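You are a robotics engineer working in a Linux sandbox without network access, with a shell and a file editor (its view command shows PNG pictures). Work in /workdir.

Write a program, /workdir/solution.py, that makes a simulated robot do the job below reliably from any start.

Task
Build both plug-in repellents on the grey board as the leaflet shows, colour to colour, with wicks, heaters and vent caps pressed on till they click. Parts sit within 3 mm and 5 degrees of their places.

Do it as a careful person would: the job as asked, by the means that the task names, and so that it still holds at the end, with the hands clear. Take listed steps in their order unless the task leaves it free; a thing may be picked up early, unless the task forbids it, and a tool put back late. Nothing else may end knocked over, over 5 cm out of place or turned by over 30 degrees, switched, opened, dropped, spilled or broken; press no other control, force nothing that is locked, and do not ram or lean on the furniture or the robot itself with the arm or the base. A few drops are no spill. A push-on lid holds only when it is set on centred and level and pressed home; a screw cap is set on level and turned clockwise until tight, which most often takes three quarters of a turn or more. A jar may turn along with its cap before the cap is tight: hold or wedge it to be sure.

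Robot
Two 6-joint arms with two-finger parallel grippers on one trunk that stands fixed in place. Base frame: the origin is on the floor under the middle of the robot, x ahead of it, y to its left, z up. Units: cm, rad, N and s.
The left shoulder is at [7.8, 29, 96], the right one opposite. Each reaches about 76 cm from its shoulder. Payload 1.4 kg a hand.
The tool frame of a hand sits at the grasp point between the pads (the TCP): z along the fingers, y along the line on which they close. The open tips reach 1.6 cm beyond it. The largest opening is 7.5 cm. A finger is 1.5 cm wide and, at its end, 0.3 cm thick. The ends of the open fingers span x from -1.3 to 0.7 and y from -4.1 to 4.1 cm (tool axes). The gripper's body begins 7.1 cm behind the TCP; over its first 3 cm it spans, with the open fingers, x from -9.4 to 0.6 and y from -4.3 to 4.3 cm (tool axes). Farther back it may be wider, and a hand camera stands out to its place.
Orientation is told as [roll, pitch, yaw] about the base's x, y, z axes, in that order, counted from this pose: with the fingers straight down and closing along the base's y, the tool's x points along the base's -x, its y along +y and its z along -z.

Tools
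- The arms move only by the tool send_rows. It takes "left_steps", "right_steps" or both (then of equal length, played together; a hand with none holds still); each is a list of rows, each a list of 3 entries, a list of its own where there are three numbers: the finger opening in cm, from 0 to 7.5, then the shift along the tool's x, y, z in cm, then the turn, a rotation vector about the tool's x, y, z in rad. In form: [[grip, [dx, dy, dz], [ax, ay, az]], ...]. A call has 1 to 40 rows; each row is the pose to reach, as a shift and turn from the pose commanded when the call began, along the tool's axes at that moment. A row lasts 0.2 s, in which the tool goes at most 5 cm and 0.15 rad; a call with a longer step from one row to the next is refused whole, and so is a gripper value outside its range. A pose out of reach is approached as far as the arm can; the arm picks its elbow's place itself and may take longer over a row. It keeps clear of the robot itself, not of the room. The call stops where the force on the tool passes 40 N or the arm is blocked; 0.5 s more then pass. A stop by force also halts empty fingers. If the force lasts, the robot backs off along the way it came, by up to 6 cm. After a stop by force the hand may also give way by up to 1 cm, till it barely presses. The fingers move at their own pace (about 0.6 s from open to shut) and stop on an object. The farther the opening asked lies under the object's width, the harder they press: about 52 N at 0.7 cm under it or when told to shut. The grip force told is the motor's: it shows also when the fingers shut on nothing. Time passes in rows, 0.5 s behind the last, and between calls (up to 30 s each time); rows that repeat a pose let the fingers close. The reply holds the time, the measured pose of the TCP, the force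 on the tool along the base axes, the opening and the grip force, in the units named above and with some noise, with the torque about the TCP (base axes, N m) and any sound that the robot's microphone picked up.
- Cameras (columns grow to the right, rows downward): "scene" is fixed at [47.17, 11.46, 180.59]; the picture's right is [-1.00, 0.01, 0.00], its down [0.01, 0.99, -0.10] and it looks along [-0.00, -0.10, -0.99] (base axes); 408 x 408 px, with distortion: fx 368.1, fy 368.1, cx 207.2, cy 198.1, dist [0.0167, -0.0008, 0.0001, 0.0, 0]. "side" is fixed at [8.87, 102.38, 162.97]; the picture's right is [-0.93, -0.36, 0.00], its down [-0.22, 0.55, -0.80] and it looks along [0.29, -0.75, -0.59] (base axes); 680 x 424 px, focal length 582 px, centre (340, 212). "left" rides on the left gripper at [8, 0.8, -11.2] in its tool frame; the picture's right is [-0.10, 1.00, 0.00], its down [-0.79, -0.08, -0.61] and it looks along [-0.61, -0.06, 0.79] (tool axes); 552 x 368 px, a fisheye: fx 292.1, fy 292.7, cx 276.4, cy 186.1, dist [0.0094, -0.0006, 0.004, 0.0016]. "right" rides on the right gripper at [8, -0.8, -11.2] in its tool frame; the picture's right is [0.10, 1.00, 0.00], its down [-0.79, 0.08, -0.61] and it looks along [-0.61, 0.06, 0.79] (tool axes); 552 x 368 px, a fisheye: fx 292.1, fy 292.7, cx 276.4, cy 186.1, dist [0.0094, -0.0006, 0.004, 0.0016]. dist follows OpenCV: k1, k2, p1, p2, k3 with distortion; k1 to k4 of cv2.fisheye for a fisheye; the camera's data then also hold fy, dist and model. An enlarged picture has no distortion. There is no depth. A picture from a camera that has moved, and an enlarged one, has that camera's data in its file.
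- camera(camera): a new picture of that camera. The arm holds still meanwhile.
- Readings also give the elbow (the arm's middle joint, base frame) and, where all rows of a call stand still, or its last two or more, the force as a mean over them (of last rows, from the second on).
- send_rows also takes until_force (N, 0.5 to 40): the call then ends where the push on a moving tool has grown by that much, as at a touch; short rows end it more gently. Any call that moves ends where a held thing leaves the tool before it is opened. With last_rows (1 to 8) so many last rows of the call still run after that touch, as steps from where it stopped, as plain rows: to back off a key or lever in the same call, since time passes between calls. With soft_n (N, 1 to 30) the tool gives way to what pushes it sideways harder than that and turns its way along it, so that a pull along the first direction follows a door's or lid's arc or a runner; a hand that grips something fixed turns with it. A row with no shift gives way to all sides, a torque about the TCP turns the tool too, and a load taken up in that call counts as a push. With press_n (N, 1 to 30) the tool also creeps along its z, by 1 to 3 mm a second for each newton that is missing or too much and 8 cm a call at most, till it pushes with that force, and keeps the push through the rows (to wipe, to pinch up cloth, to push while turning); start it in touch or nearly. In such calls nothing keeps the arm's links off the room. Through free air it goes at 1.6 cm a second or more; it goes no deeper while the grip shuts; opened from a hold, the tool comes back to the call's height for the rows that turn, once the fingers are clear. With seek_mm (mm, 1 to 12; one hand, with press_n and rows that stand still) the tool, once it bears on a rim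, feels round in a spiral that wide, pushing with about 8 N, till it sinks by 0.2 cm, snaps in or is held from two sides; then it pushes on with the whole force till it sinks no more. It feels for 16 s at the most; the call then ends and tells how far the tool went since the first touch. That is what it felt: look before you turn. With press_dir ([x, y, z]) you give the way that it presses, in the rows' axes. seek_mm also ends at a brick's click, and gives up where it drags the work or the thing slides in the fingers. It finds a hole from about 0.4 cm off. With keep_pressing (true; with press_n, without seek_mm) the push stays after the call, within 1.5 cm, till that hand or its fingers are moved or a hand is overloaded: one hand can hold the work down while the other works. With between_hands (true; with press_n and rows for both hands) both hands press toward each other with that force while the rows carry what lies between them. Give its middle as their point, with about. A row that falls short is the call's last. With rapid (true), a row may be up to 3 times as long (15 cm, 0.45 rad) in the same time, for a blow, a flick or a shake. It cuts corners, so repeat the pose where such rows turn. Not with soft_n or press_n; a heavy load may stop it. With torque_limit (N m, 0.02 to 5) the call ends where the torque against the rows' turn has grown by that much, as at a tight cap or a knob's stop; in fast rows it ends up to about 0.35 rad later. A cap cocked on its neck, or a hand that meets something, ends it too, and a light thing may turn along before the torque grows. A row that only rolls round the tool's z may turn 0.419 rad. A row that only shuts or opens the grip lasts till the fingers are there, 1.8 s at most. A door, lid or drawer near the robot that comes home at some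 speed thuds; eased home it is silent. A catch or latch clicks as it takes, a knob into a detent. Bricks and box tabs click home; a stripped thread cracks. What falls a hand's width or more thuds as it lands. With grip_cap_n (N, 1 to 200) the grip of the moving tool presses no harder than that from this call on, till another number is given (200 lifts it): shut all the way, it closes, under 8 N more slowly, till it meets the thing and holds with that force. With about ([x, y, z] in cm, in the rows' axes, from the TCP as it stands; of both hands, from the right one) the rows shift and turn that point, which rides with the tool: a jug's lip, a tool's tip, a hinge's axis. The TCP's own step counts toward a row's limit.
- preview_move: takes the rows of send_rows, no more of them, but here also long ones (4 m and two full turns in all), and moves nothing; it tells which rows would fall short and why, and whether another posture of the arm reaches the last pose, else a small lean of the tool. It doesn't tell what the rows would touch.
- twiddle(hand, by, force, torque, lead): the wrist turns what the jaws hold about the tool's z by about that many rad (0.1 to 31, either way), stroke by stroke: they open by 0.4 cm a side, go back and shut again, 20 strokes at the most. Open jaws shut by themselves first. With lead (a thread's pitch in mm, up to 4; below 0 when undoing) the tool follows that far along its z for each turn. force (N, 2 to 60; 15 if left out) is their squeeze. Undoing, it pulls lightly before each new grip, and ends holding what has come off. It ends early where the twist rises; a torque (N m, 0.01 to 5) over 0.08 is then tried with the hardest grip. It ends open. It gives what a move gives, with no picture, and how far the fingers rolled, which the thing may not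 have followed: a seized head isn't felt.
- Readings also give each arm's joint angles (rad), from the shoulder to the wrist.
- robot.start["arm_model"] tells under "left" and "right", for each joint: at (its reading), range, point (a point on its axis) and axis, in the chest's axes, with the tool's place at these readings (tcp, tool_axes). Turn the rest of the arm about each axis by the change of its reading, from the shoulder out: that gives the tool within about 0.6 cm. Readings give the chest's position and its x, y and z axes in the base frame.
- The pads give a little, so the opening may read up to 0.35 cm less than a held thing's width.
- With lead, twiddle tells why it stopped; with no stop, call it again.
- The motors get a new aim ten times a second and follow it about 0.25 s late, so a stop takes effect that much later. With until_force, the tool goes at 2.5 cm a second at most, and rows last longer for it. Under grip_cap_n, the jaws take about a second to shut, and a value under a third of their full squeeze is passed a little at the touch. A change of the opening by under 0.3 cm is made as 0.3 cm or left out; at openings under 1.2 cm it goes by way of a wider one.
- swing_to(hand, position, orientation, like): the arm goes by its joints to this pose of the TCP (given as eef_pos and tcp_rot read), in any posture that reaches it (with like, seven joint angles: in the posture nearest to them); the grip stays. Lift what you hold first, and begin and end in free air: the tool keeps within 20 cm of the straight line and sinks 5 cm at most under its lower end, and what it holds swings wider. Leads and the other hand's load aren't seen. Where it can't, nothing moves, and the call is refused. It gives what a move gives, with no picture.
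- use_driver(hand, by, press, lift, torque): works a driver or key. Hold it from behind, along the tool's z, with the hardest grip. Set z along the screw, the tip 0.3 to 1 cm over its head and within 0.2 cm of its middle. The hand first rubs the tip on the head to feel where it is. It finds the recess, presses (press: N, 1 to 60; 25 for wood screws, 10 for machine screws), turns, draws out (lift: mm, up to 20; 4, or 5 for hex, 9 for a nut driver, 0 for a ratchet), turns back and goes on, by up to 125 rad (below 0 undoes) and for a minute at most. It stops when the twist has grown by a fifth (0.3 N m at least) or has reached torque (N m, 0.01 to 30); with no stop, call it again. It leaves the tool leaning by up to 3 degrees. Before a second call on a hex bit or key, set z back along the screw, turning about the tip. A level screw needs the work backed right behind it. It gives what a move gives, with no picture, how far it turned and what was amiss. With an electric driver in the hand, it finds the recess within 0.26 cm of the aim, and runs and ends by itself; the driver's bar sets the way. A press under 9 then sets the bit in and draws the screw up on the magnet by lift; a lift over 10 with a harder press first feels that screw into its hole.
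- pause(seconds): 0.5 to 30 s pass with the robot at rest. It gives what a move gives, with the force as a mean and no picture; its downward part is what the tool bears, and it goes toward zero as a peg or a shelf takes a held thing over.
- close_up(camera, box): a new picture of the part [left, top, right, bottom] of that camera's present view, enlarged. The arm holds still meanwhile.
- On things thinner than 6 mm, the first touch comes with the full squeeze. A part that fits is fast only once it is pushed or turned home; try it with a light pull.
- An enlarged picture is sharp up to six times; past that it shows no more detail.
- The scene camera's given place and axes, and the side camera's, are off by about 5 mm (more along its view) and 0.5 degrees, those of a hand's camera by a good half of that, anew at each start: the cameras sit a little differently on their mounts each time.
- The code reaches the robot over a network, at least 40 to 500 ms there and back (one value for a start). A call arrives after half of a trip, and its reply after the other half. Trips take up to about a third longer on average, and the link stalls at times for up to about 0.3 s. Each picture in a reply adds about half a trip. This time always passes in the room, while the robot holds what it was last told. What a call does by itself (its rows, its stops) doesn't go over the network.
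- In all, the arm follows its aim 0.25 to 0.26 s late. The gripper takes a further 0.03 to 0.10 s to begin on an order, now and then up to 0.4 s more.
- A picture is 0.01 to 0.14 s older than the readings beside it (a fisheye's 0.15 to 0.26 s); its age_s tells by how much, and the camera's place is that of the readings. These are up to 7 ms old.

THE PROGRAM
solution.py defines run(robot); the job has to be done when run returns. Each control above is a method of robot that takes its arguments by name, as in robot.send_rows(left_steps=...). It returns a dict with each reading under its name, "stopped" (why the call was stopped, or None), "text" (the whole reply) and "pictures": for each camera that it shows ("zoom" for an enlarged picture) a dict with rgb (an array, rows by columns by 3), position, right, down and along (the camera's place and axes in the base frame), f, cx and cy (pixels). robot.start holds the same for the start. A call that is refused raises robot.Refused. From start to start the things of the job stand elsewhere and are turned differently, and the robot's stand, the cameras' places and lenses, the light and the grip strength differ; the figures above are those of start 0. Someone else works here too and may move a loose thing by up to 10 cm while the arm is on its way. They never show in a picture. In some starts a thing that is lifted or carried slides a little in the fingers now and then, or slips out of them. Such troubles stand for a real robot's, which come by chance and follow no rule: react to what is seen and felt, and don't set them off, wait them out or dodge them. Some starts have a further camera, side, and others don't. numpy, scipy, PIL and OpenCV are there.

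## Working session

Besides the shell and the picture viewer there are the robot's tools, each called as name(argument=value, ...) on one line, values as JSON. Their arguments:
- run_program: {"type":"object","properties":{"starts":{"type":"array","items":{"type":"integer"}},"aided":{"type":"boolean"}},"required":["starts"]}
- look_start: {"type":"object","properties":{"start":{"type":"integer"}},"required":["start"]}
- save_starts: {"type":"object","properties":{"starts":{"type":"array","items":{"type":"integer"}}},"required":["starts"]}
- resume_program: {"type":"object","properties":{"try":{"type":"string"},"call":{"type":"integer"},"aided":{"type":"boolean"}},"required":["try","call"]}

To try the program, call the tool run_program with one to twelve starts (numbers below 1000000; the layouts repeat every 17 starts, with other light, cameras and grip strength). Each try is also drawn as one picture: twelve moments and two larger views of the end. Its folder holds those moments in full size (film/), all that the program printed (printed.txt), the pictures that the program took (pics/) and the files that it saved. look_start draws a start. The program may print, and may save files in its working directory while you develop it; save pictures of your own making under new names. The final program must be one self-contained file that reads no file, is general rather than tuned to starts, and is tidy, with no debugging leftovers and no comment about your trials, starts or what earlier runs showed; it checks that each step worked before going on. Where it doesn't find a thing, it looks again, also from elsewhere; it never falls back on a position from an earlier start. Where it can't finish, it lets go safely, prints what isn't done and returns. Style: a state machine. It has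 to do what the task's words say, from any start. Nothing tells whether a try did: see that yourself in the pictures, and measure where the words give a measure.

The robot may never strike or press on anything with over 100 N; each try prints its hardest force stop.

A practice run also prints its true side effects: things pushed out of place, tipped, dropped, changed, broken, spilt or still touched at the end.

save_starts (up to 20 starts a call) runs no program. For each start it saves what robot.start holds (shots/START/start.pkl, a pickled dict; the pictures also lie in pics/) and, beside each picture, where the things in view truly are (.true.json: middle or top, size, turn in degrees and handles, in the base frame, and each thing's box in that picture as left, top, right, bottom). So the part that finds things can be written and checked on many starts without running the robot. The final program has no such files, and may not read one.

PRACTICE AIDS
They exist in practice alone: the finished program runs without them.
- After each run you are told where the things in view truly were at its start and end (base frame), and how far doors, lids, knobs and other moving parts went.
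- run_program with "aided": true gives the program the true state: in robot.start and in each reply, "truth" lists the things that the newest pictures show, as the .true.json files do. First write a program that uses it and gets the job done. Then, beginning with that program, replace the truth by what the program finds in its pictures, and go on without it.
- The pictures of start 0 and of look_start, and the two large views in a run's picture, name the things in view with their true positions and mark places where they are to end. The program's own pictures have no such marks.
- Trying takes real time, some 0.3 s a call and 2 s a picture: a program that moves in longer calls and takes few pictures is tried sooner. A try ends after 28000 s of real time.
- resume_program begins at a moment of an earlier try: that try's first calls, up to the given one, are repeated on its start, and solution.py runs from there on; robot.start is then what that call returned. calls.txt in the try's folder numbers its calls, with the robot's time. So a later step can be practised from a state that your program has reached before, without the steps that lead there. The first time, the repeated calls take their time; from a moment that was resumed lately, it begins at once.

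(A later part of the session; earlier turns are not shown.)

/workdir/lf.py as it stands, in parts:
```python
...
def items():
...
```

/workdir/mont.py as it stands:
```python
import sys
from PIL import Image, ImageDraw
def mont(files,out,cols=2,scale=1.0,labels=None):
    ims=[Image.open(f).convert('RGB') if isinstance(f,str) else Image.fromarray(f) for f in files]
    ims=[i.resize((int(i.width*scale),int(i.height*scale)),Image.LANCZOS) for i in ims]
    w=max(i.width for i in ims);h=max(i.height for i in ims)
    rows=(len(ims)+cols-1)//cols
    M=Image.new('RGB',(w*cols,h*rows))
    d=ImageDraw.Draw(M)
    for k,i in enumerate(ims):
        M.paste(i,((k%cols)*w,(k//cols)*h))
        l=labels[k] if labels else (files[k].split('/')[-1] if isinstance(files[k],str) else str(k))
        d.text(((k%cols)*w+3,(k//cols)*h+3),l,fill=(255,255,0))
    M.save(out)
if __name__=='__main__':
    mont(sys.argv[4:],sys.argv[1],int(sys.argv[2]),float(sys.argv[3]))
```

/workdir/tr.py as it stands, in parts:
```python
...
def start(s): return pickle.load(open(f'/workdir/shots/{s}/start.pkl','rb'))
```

```bash
cd /workdir; cat > chk.py <<'E'
import sys, math
rows = {
2024:((53.5,15.6,-92),[(51.9,21.2),(51.4,10.2)],[(54.0,21.1,-93),(53.5,10.1,-93)],[(51.8,21.2),(51.3,10.2)]),
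2025:((44.3,5.0,-90),[(42.3,10.4),(42.3,-0.4)],[(44.5,10.5,-90),(44.5,-0.5,-90)],[(42.3,10.5),(42.3,-0.5)]),
2026:((52.3,3.8,88),[(54.1,-1.7),(54.5,9.3)],[(51.9,-1.7,88),(52.3,9.3,88)],[(54.1,-1.8),(54.5,9.3)]),
2027:((54.0,2.3,-78),[(51.0,7.4),(53.2,-3.5)],[(53.1,7.8,-78),(55.3,-3.0,-78)],[(50.9,7.3),(53.2,-3.4)]),
2028:((46.2,6.2,-79),[(43.3,11.1),(45.5,0.4)],[(45.5,11.6,-79),(47.5,0.8,-79)],[(43.3,11.2),(45.4,0.4)]),
2029:((54.0,16.8,-76),[(50.7,21.7),(53.5,11.0)],[(52.9,22.2,-76),(55.5,11.6,-76)],[(50.7,21.7),(53.4,11.0)]),
2031:((47.7,7.8,132),[(52.8,5.0),(45.5,13.1)],[(51.2,3.5,131),(43.9,11.8,131)],[(52.9,5.0),(45.5,13.2)]),
2032:((47.6,0.5,-79),[(44.7,5.6),(46.8,-5.3)],[(46.8,6.0,-79),(48.9,-4.9,-79)],[(44.6,5.6),(46.7,-5.3)]),
2033:((51.3,12.4,-16),[(45.6,12.1),(56.2,9.0)],[(46.1,14.2,-16),(56.7,11.1,-16)],[(45.5,12.0),(56.1,9.0)]),
2034:((49.8,13.5,117),[(54.2,9.5),(49.1,19.3)],[(52.1,8.5,117),(47.1,18.3,117)],[(54.1,9.5),(49.0,19.3)]),
2035:((55.4,6.8,-85),[(53.0,12.1),(54.0,1.1)],[(55.1,12.3,-85),(56.1,1.3,-84)],[(53.0,12.1),(54.0,1.1)]),
}
for s,((x,y,t),b,h,c) in rows.items():
    a=math.radians(t); P=lambda u,v:(x+u*math.cos(a)-v*math.sin(a), y+u*math.sin(a)+v*math.cos(a))
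    out=[]
    for i,u in enumerate((-5.5,5.5)):
        out+=[math.dist(P(u,-1.95),b[i]),math.dist(P(u,0.25),h[i][:2]),math.dist(P(u,-1.95),c[i])]
    print(s,[round(10*v,1) for v in out],[k[2]-t for k in h])
E
python3 chk.py; grep -n -i -E "thud|left the tool|slip" runs/039_start2030/calls.txt | cut -c1-220 | head; sed -n 1,3p runs/039_start2030/calls.txt | cut -c1-300; ls runs/039_start2030 runs/039_start2030/film; ls runs/039_start2030/pics | wc -l
```

```text
2024 [1.6, 0.6, 0.7, 0.5, 0.6, 0.7] [-1, -1]
2025 [1.1, 0.5, 0.5, 1.1, 0.5, 0.5] [0, 0]
2026 [0.8, 0.4, 0.6, 0.9, 0.6, 0.9] [0, 0]
2027 [1.4, 0.7, 0.6, 0.4, 0.9, 0.9] [0, 0]
2028 [1.4, 1.1, 0.7, 1.7, 0.5, 0.7] [0, 0]
2029 [0.8, 0.1, 0.8, 0.6, 1.1, 0.4] [0, 0]
2031 [0.3, 0.5, 0.7, 1.0, 1.0, 0.3] [-1, -1]
2032 [1.0, 0.5, 0.8, 0.7, 0.5, 0.5] [0, 0]
2033 [1.4, 0.5, 0.5, 1.5, 0.5, 0.5] [0, 0]
2034 [1.7, 0.3, 0.7, 0.6, 0.2, 0.4] [0, 0]
2035 [0.2, 0.7, 0.2, 0.8, 0.5, 0.8] [0, 1]
1 5.7 s send_rows
2 10.5 s send_rows
3 10.9 s camera
runs/039_start2030:
calls.txt
film
film.png
pics
printed.txt
solution.py

runs/039_start2030/film:
00_0s.png
01_53s.png
02_100s.png
03_207s.png
04_317s.png
05_443s.png
06_586s.png
07_721s.png
08_889s.png
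09_1170s.png
10_1431s.png
11_1685s.png
1456
```

View /workdir/runs/039_start2030/film.png

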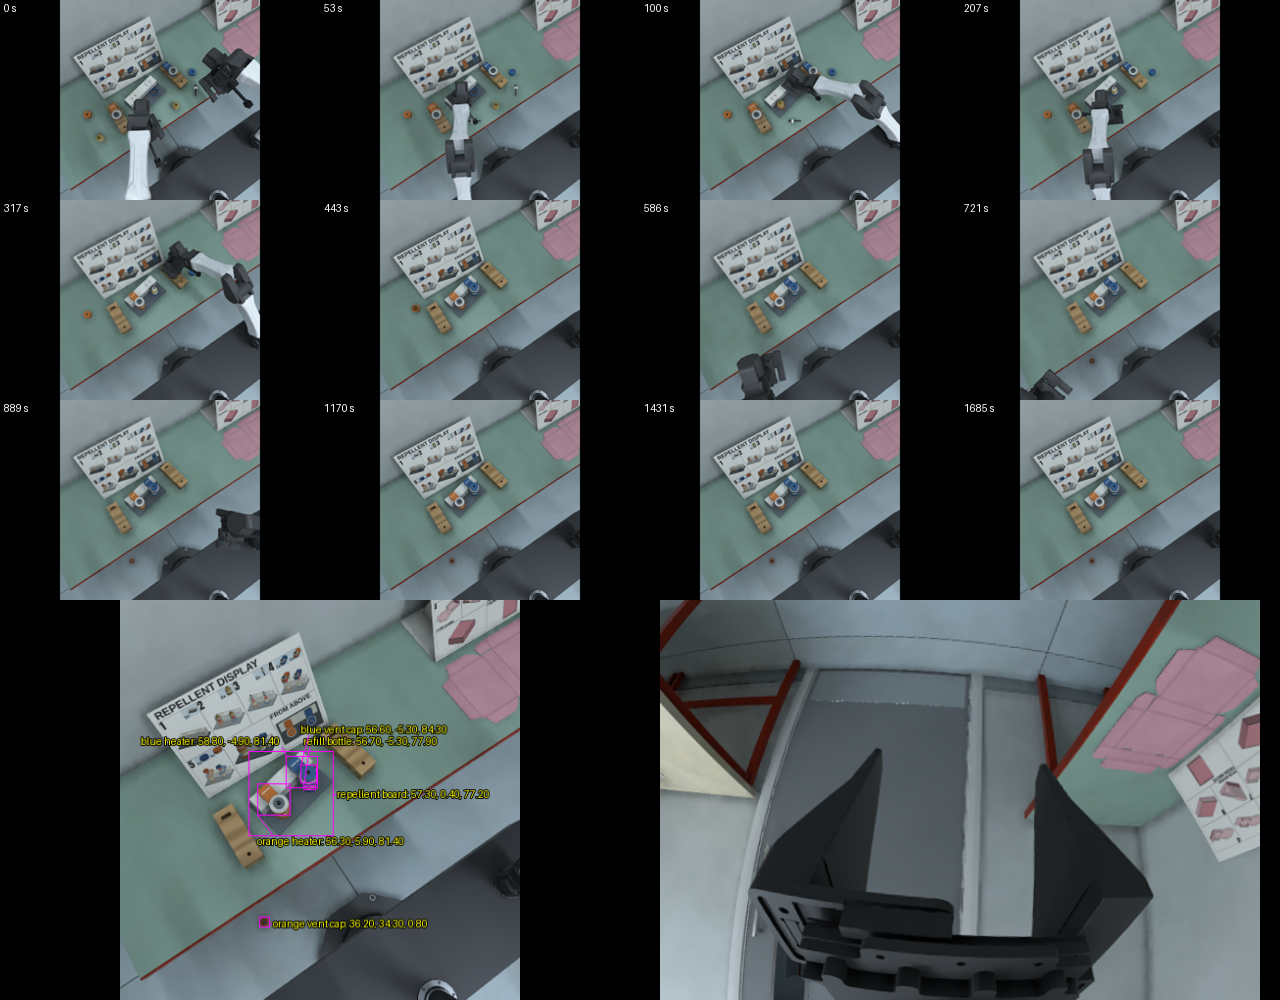

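```bash
cd /workdir; awk '$2>370 && $2<640' runs/039_start2030/calls.txt | awk '{printf "%s:%s:%s ", $1,$2,substr($4,1,2)}' | fold -w 200; echo; ls runs/039_start2030/pics | grep png | sed -n '150,215p' | tr '\n' ' '; cat runs/039_start2030/printed.txt | head -20
```

```text
193:370.5:se 194:372.4:se 195:372.8:cl 196:375.8:se 197:378.0:se 198:380.1:se 199:381.7:se 200:383.4:se 201:383.7:cl 202:384.6:ca 203:391.2:se 204:397.3:se 205:397.7:cl 206:399.8:se 207:405.7:se 208:4
06.0:ca 209:406.8:cl 210:413.1:se 211:413.5:cl 212:427.9:se 213:429.4:se 214:431.2:se 215:433.6:se 216:435.7:se 217:437.1:se 218:442.8:se 219:443.1:ca 220:443.9:cl 221:452.0:se 222:452.4:cl 223:454.8:
se 224:456.2:se 225:458.1:se 226:459.9:se 227:464.4:se 228:464.8:cl 229:468.0:se 230:470.8:se 231:472.2:se 232:473.8:se 233:478.2:se 234:478.5:cl 235:480.6:se 236:482.1:se 237:484.1:se 238:486.1:se 23
9:491.0:se 240:493.0:se 241:494.5:se 242:499.5:se 243:499.9:ca 244:500.6:cl 245:501.7:cl 246:502.9:cl 247:504.0:cl 248:505.3:cl 249:506.7:cl 250:507.8:cl 251:508.9:cl 252:511.0:ca 253:511.9:cl 254:513
.8:cl 255:515.3:cl 256:516.7:cl 257:518.1:cl 258:520.4:cl 259:521.9:cl 260:523.3:cl 261:524.8:cl 262:527.0:cl 263:528.7:cl 264:530.2:cl 265:531.4:cl 266:533.4:cl 267:534.8:cl 268:536.1:cl 269:537.6:cl
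 270:541.4:cl 271:542.7:cl 272:544.3:cl 273:548.7:se 274:549.0:cl 275:549.6:cl 276:551.2:cl 277:552.6:cl 278:553.8:cl 279:555.8:cl 280:557.1:cl 281:558.5:cl 282:559.8:cl 283:562.4:cl 284:563.7:cl 285:
565.2:cl 286:566.5:cl 287:569.0:cl 288:570.4:cl 289:571.9:cl 290:573.7:cl 291:577.8:cl 292:579.6:cl 293:581.6:cl 294:585.7:se 295:586.1:cl 296:586.7:cl 297:589.1:cl 298:591.4:cl 299:593.3:cl 300:595.1
:cl 301:597.4:cl 302:599.7:cl 303:601.2:cl 304:602.9:cl 305:604.3:cl 306:605.6:cl 307:607.0:cl 308:608.3:cl 309:610.5:cl 310:612.6:cl 311:614.0:cl 312:615.4:cl 313:619.0:cl 314:620.9:cl 315:622.6:cl 3
16:628.1:se 317:628.4:cl 
351_zoom.png 352_zoom.png 354_zoom.png 355_zoom.png 357_zoom.png 360_scene.png 361_zoom.png 362_zoom.png 363_zoom.png 364_zoom.png 365_zoom.png 366_zoom.png 367_zoom.png 368_zoom.png 369_side.png 370_zoom.png 371_zoom.png 372_zoom.png 373_zoom.png 374_zoom.png 375_zoom.png 376_zoom.png 377_zoom.png 378_zoom.png 379_zoom.png 380_zoom.png 381_zoom.png 382_zoom.png 384_zoom.png 385_zoom.png 386_zoom.png 387_zoom.png 388_zoom.png 389_zoom.png 390_zoom.png 392_zoom.png 393_zoom.png 394_zoom.png 395_zoom.png 396_zoom.png 397_zoom.png 398_zoom.png 399_zoom.png 400_zoom.png 401_zoom.png 402_zoom.png 403_zoom.png 404_zoom.png 406_zoom.png 407_zoom.png 408_zoom.png 409_zoom.png 410_zoom.png 411_zoom.png 413_zoom.png 414_zoom.png 415_zoom.png 416_zoom.png 417_zoom.png 418_zoom.png 419_zoom.png 420_zoom.png 421_zoom.png 422_zoom.png 423_zoom.png 424_zoom.png Trouble: the cap is not where it was
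Trouble: the cap slipped in the fingers
Trouble: the cap slipped in the fingers
Trouble: the cap is not where it was
Trouble: no cap is in sight
Trouble: no cap is in sight
Trouble: no cap is in sight
Not done: orange cap
```

```bash
cd /workdir; ls runs/039_start2030/pics | grep png | sed -n '100,150p' | tr '\n' ' '; grep -c . runs/039_start2030/calls.txt; awk '$4!="send_rows" && $1>195 && $1<250 {printf "%s ", $1}' runs/039_start2030/calls.txt; cat runs/039_start2030/pics/$(ls runs/039_start2030/pics | grep json | sed -n 120p) | head -c 700
```

```text
296_zoom.png 297_zoom.png 298_zoom.png 300_zoom.png 301_zoom.png 302_zoom.png 303_zoom.png 304_zoom.png 305_zoom.png 306_zoom.png 307_zoom.png 308_zoom.png 309_zoom.png 311_zoom.png 312_zoom.png 313_zoom.png 314_zoom.png 315_zoom.png 316_zoom.png 318_zoom.png 319_zoom.png 320_zoom.png 321_zoom.png 322_zoom.png 323_zoom.png 324_zoom.png 325_zoom.png 326_zoom.png 327_zoom.png 328_zoom.png 329_zoom.png 330_zoom.png 331_zoom.png 334_zoom.png 335_zoom.png 336_zoom.png 337_zoom.png 338_zoom.png 339_zoom.png 340_zoom.png 341_zoom.png 342_zoom.png 343_zoom.png 344_zoom.png 345_zoom.png 346_zoom.png 347_zoom.png 348_zoom.png 349_zoom.png 350_zoom.png 351_zoom.png 928
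201 202 205 208 209 211 219 220 222 228 234 243 244 245 246 247 248 249 {"position": [14.61, 33.4, 116.11], "right": [-0.2222, 0.9741, 0.0419], "down": [0.3882, 0.0491, 0.9202], "along": [0.8943, 0.2207, -0.3891], "f": 1002.9, "cx": 981.5, "cy": 545.1, "age_s": 0.211}
```

```bash
cd /workdir; P=runs/039_start2030/pics; ls $P | grep png | head -100 | tr '\n' ' '; python3 mont.py m.png 4 0.55 $P/205_*.png $P/208_*.png $P/209_*.png $P/211_*.png $P/219_*.png $P/220_*.png $P/222_*.png $P/228_*.png $P/234_*.png $P/243_*.png
```

```text
000_left.png 000_right.png 000_scene.png 000_side.png 004_scene.png 005_zoom.png 007_zoom.png 008_zoom.png 009_zoom.png 010_zoom.png 011_zoom.png 012_zoom.png 014_zoom.png 015_zoom.png 016_zoom.png 017_zoom.png 020_zoom.png 021_zoom.png 023_zoom.png 031_zoom.png 033_zoom.png 038_zoom.png 039_scene.png 044_zoom.png 045_zoom.png 047_zoom.png 055_zoom.png 057_zoom.png 061_zoom.png 063_zoom.png 068_zoom.png 069_scene.png 072_zoom.png 079_zoom.png 089_zoom.png 091_zoom.png 098_zoom.png 100_zoom.png 102_zoom.png 103_zoom.png 108_zoom.png 110_zoom.png 120_zoom.png 121_scene.png 125_zoom.png 127_zoom.png 134_zoom.png 135_zoom.png 137_zoom.png 138_zoom.png 142_zoom.png 145_zoom.png 155_zoom.png 156_scene.png 158_zoom.png 167_zoom.png 169_zoom.png 171_zoom.png 176_zoom.png 184_zoom.png 185_scene.png 188_zoom.png 195_zoom.png 197_zoom.png 203_zoom.png 210_zoom.png 211_scene.png 213_zoom.png 219_zoom.png 221_zoom.png 227_zoom.png 233_zoom.png 234_scene.png 237_zoom.png 241_scene.png 242_zoom.png 244_zoom.png 253_scene.png 254_zoom.png 256_zoom.png 262_zoom.png 269_zoom.png 279_scene.png 280_zoom.png 281_zoom.png 282_zoom.png 283_zoom.png 284_zoom.png 285_zoom.png 286_zoom.png 287_zoom.png 288_side.png 289_zoom.png 290_zoom.png 291_zoom.png 292_zoom.png 293_zoom.png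 294_zoom.png 295_zoom.png 296_zoom.png Traceback (most recent call last):
  File "/workdir/mont.py", line 16, in <module>
    mont(sys.argv[4:],sys.argv[1],int(sys.argv[2]),float(sys.argv[3]))
    ~~~~^^^^^^^^^^^^^^^^^^^^^^^^^^^^^^^^^^^^^^^^^^^^^^^^^^^^^^^^^^^^^^
  File "/workdir/mont.py", line 4, in mont
    ims=[Image.open(f).convert('RGB') if isinstance(f,str) else Image.fromarray(f) for f in files]
         ~~~~~~~~~~^^^
    fp = builtins.open(filename, "rb")
FileNotFoundError: [Errno 2] No such file or directory: 'runs/039_start2030/pics/205_*.png'
```

View /workdir/m.png

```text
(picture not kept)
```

```bash
cd /workdir; P=runs/039_start2030/pics; python3 mont.py m.png 4 0.6 $P/237_*.png $P/241_*.png $P/242_*.png $P/244_*.png $P/253_*.png $P/254_*.png $P/256_*.png $P/262_*.png $P/269_*.png $P/279_*.png
```

```text
(no output)
```

View /workdir/m.png

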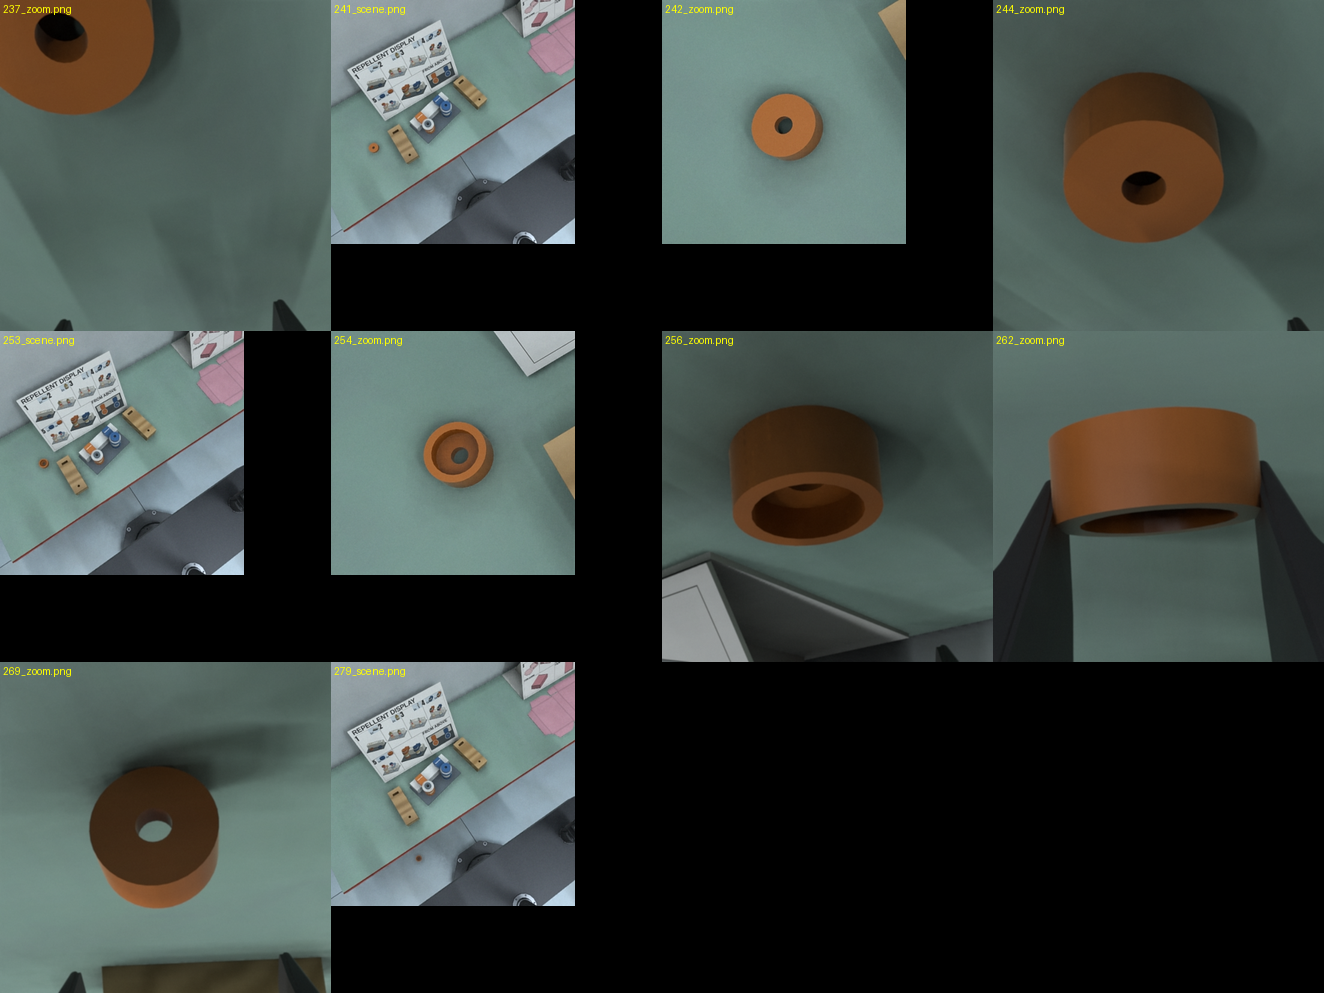

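```bash
cd /workdir; cat > solution.py <<'E'
def run(robot):
    print({k: v for k, v in robot.start.items() if k.startswith("left") and "joint" not in k})
    robot.camera(camera="left")
    robot.close_up(camera="left", box=[166, 100, 386, 320])
    robot.close_up(camera="side", box=[200, 60, 500, 360])
    for _ in range(2):
        reply = robot.pause(seconds=2)
        print(reply["left_finger_gap"], reply["left_grip_force"])
E
```

```text
(no output)
```

resume_program(try="039_start2030", call=238)

```text
start 2030: the program ran to its end; ended at 493 s after 5 calls; force stops 0; side effects: rb vent0 is still touched; picture: runs/040_start2030/film.png
truly, at the start (base frame, cm): repellent board middle [57.3, 0.4, 77.2], turned -77.0 degrees; refill bottle middle [50.4, 32.8, 76.7], turned -42.0 degrees; refill bottle middle [42.8, -10.5, 76.7], turned -66.0 degrees; wick plug middle [42.6, 3.8, 75.1], turned -122.0 degrees; orange heater middle [57.5, 19.0, 79.7], turned -90.0 degrees; orange vent cap middle [66.1, 33.0, 74.8], turned -25.0 degrees; wick plug middle [44.7, -26.0, 75.1], turned 145.0 degrees; blue heater middle [61.9, -19.6, 79.7], turned -80.0 degrees; blue vent cap middle [55.0, -31.0, 74.8], turned -93.0 degrees; parts block middle [54.3, 19.1, 76.3], turned -90.0 degrees; parts block middle [58.8, -20.1, 76.3], turned -80.0 degrees
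truly, at the end (base frame, cm): repellent board middle [57.3, 0.4, 77.2], turned -77.0 degrees; refill bottle middle [54.2, 5.4, 77.9], turned -28.0 degrees; refill bottle middle [56.7, -5.3, 77.9], turned -72.0 degrees; wick plug middle [54.2, 5.4, 79.4], turned -102.0 degrees; orange heater middle [56.3, 5.9, 81.4], turned -79.0 degrees; orange vent cap middle [48.2, 41.8, 81.3], turned 10.0 degrees; wick plug middle [56.7, -5.3, 79.4], turned 99.0 degrees; blue heater middle [58.8, -4.9, 81.4], turned -77.0 degrees; blue vent cap middle [56.6, -5.3, 84.3], turned -70.0 degrees; parts block middle [54.3, 19.1, 76.3], turned -90.0 degrees
truly, parts that move: pink gift box lid flap turns from 90 (shut) to 0 (open) degrees: 0 at the start, 0 to 0 on the way, 0 at the end; pink gift box left lid wing turns from 90 (shut) to 0 (open) degrees: 0 at the start, 0 to 0 on the way, 0 at the end; pink gift box lid turns from 90 (shut) to 0 (open) degrees: 0 at the start, 0 to 0 on the way, 0 at the end; pink gift box right lid wing turns from 90 (shut) to 0 (open) degrees: 0 at the start, 0 to 0 on the way, 0 at the end
{'left_eef_pos': [47.26, 42.93, 81.31], 'left_tcp_rot': [-0.03, -0.672, -1.319], 'left_wrist_force': [0.7, 1.4, -0.8], 'left_wrist_torque': [-0.02, 0.02, 0.02], 'left_finger_gap': 4.04, 'left_grip_force': 26.4, 'left_elbow': [26.01, 39.89, 112.8]}
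4.04 26.1
4.04 25.3
```

```bash
cd /workdir; cp final_039.py solution.py; ls runs/040_start2030/pics | tail -12; P=runs/040_start2030/pics; python3 mont.py m.png 3 0.9 $(ls $P/*.png | tail -3)
```

```text
280_left.json
280_left.png
281_zoom.json
281_zoom.png
282_zoom.json
282_zoom.png
```

View /workdir/m.png

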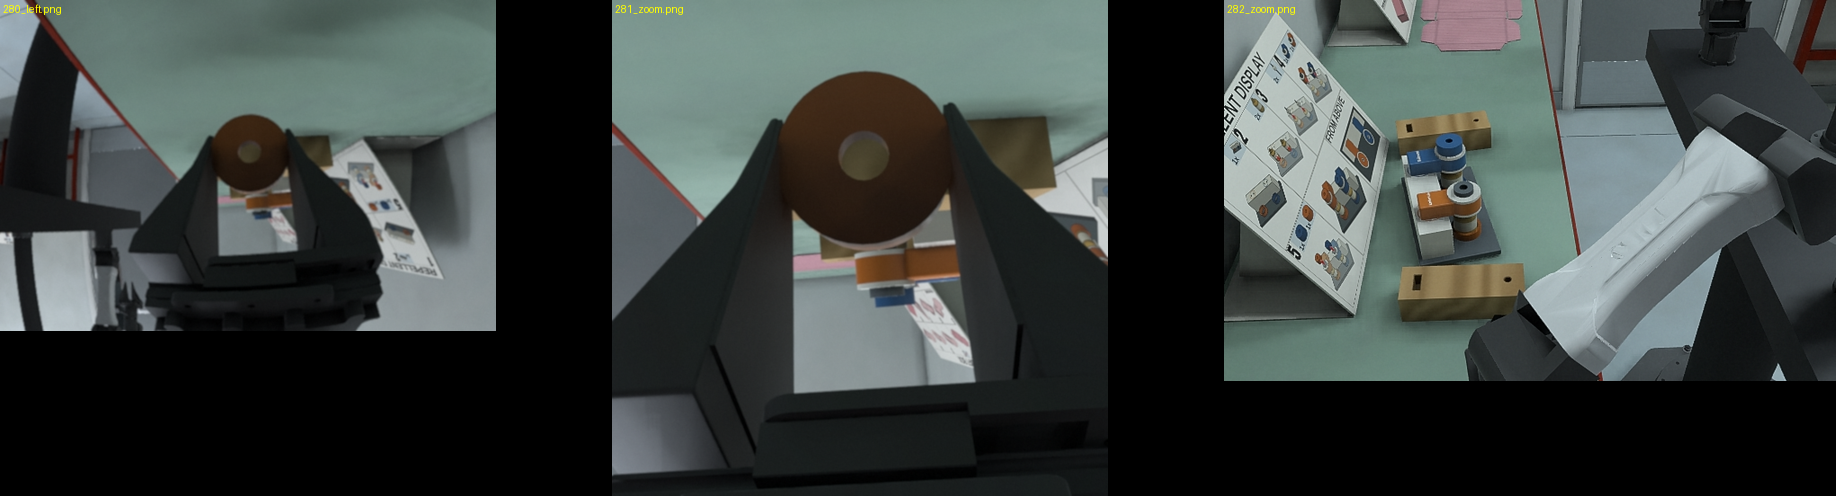

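```bash
cd /workdir; cmp solution.py runs/039_start2035/solution.py && echo identical; grep -n "#" solution.py | grep -v "# -----" | cut -c1-150; grep -n -i -E "truth|aided|start [0-9]|trial|debug|todo|import (os|sys|time|pickle)|imwrite|np\.load" solution.py | cut -c1-140; grep -n "print(" solution.py; for s in 2024 2025 2026 2027 2028 2029 2031 2032 2033 2034 2035; do tail -1 runs/039_start$s/printed.txt; done | sort | uniq -c
```

```text
identical
720:# Per part: its height over the table when home. Then, over that: where it is clear of everything, where it is just
721:# short of the first touch, how high it may be let go and how low it is brought in the hand. Last, the point and the
722:# finger opening to press it home with.
763:# Per paint, against the table's colour: log red/green, log blue/green, their spread, and the range of log brightness.
1058:        # carry[n]: the cost from each grip on, with n stops at the most; onward[n]: the same from each rest on.
1808:                print("Trouble:", trouble)
2263:        print("Not done: " + ", ".join(undone) if undone else "Both repellents are built.")
2265:            print(f"The {colour} {name} sits on its place, but was not heard to click.")
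     11 Both repellents are built.
```

View /workdir/runs/039_start2034/film.png

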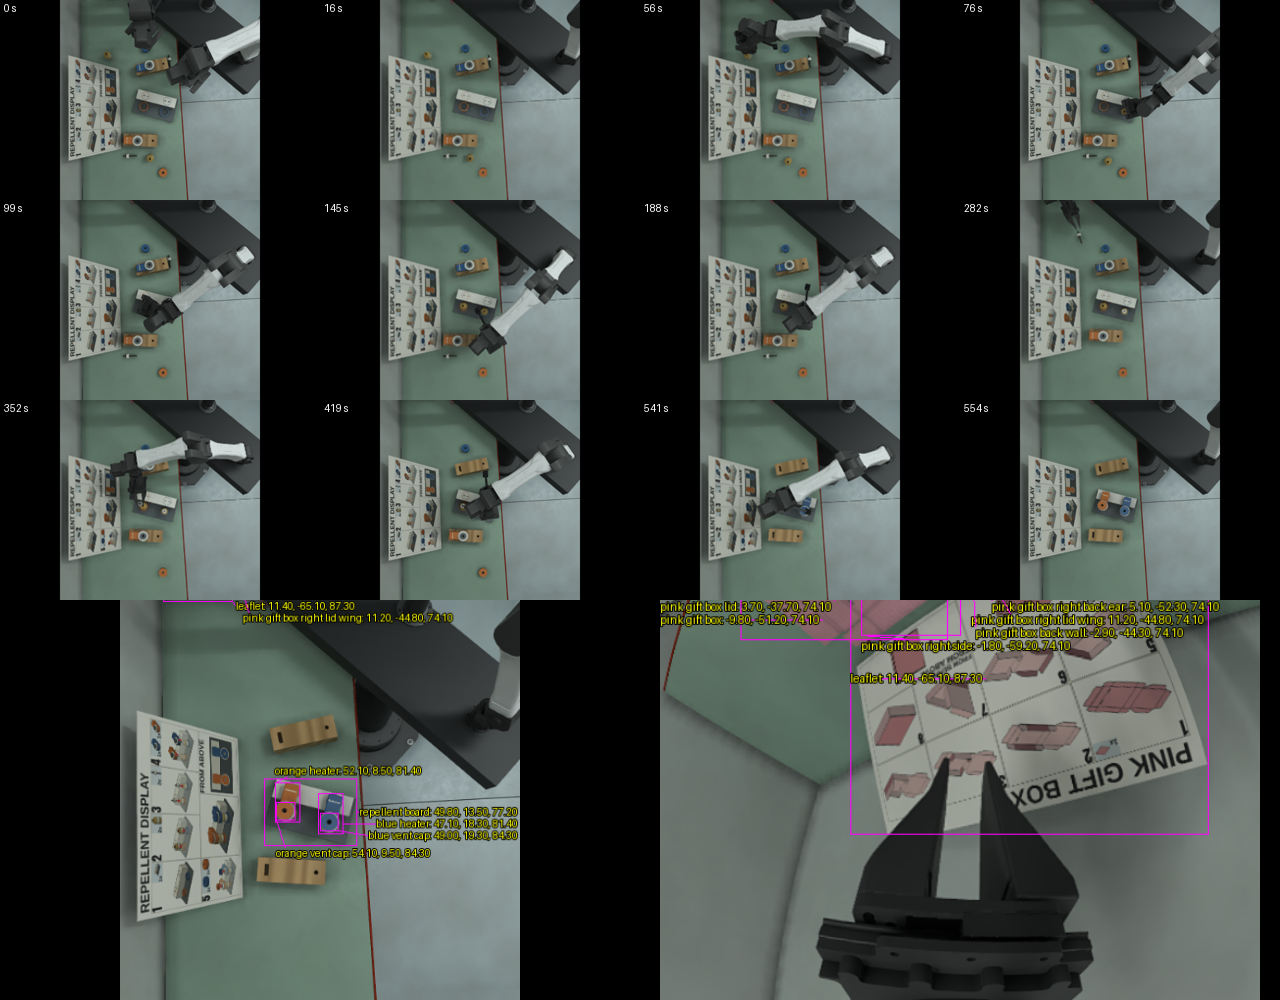

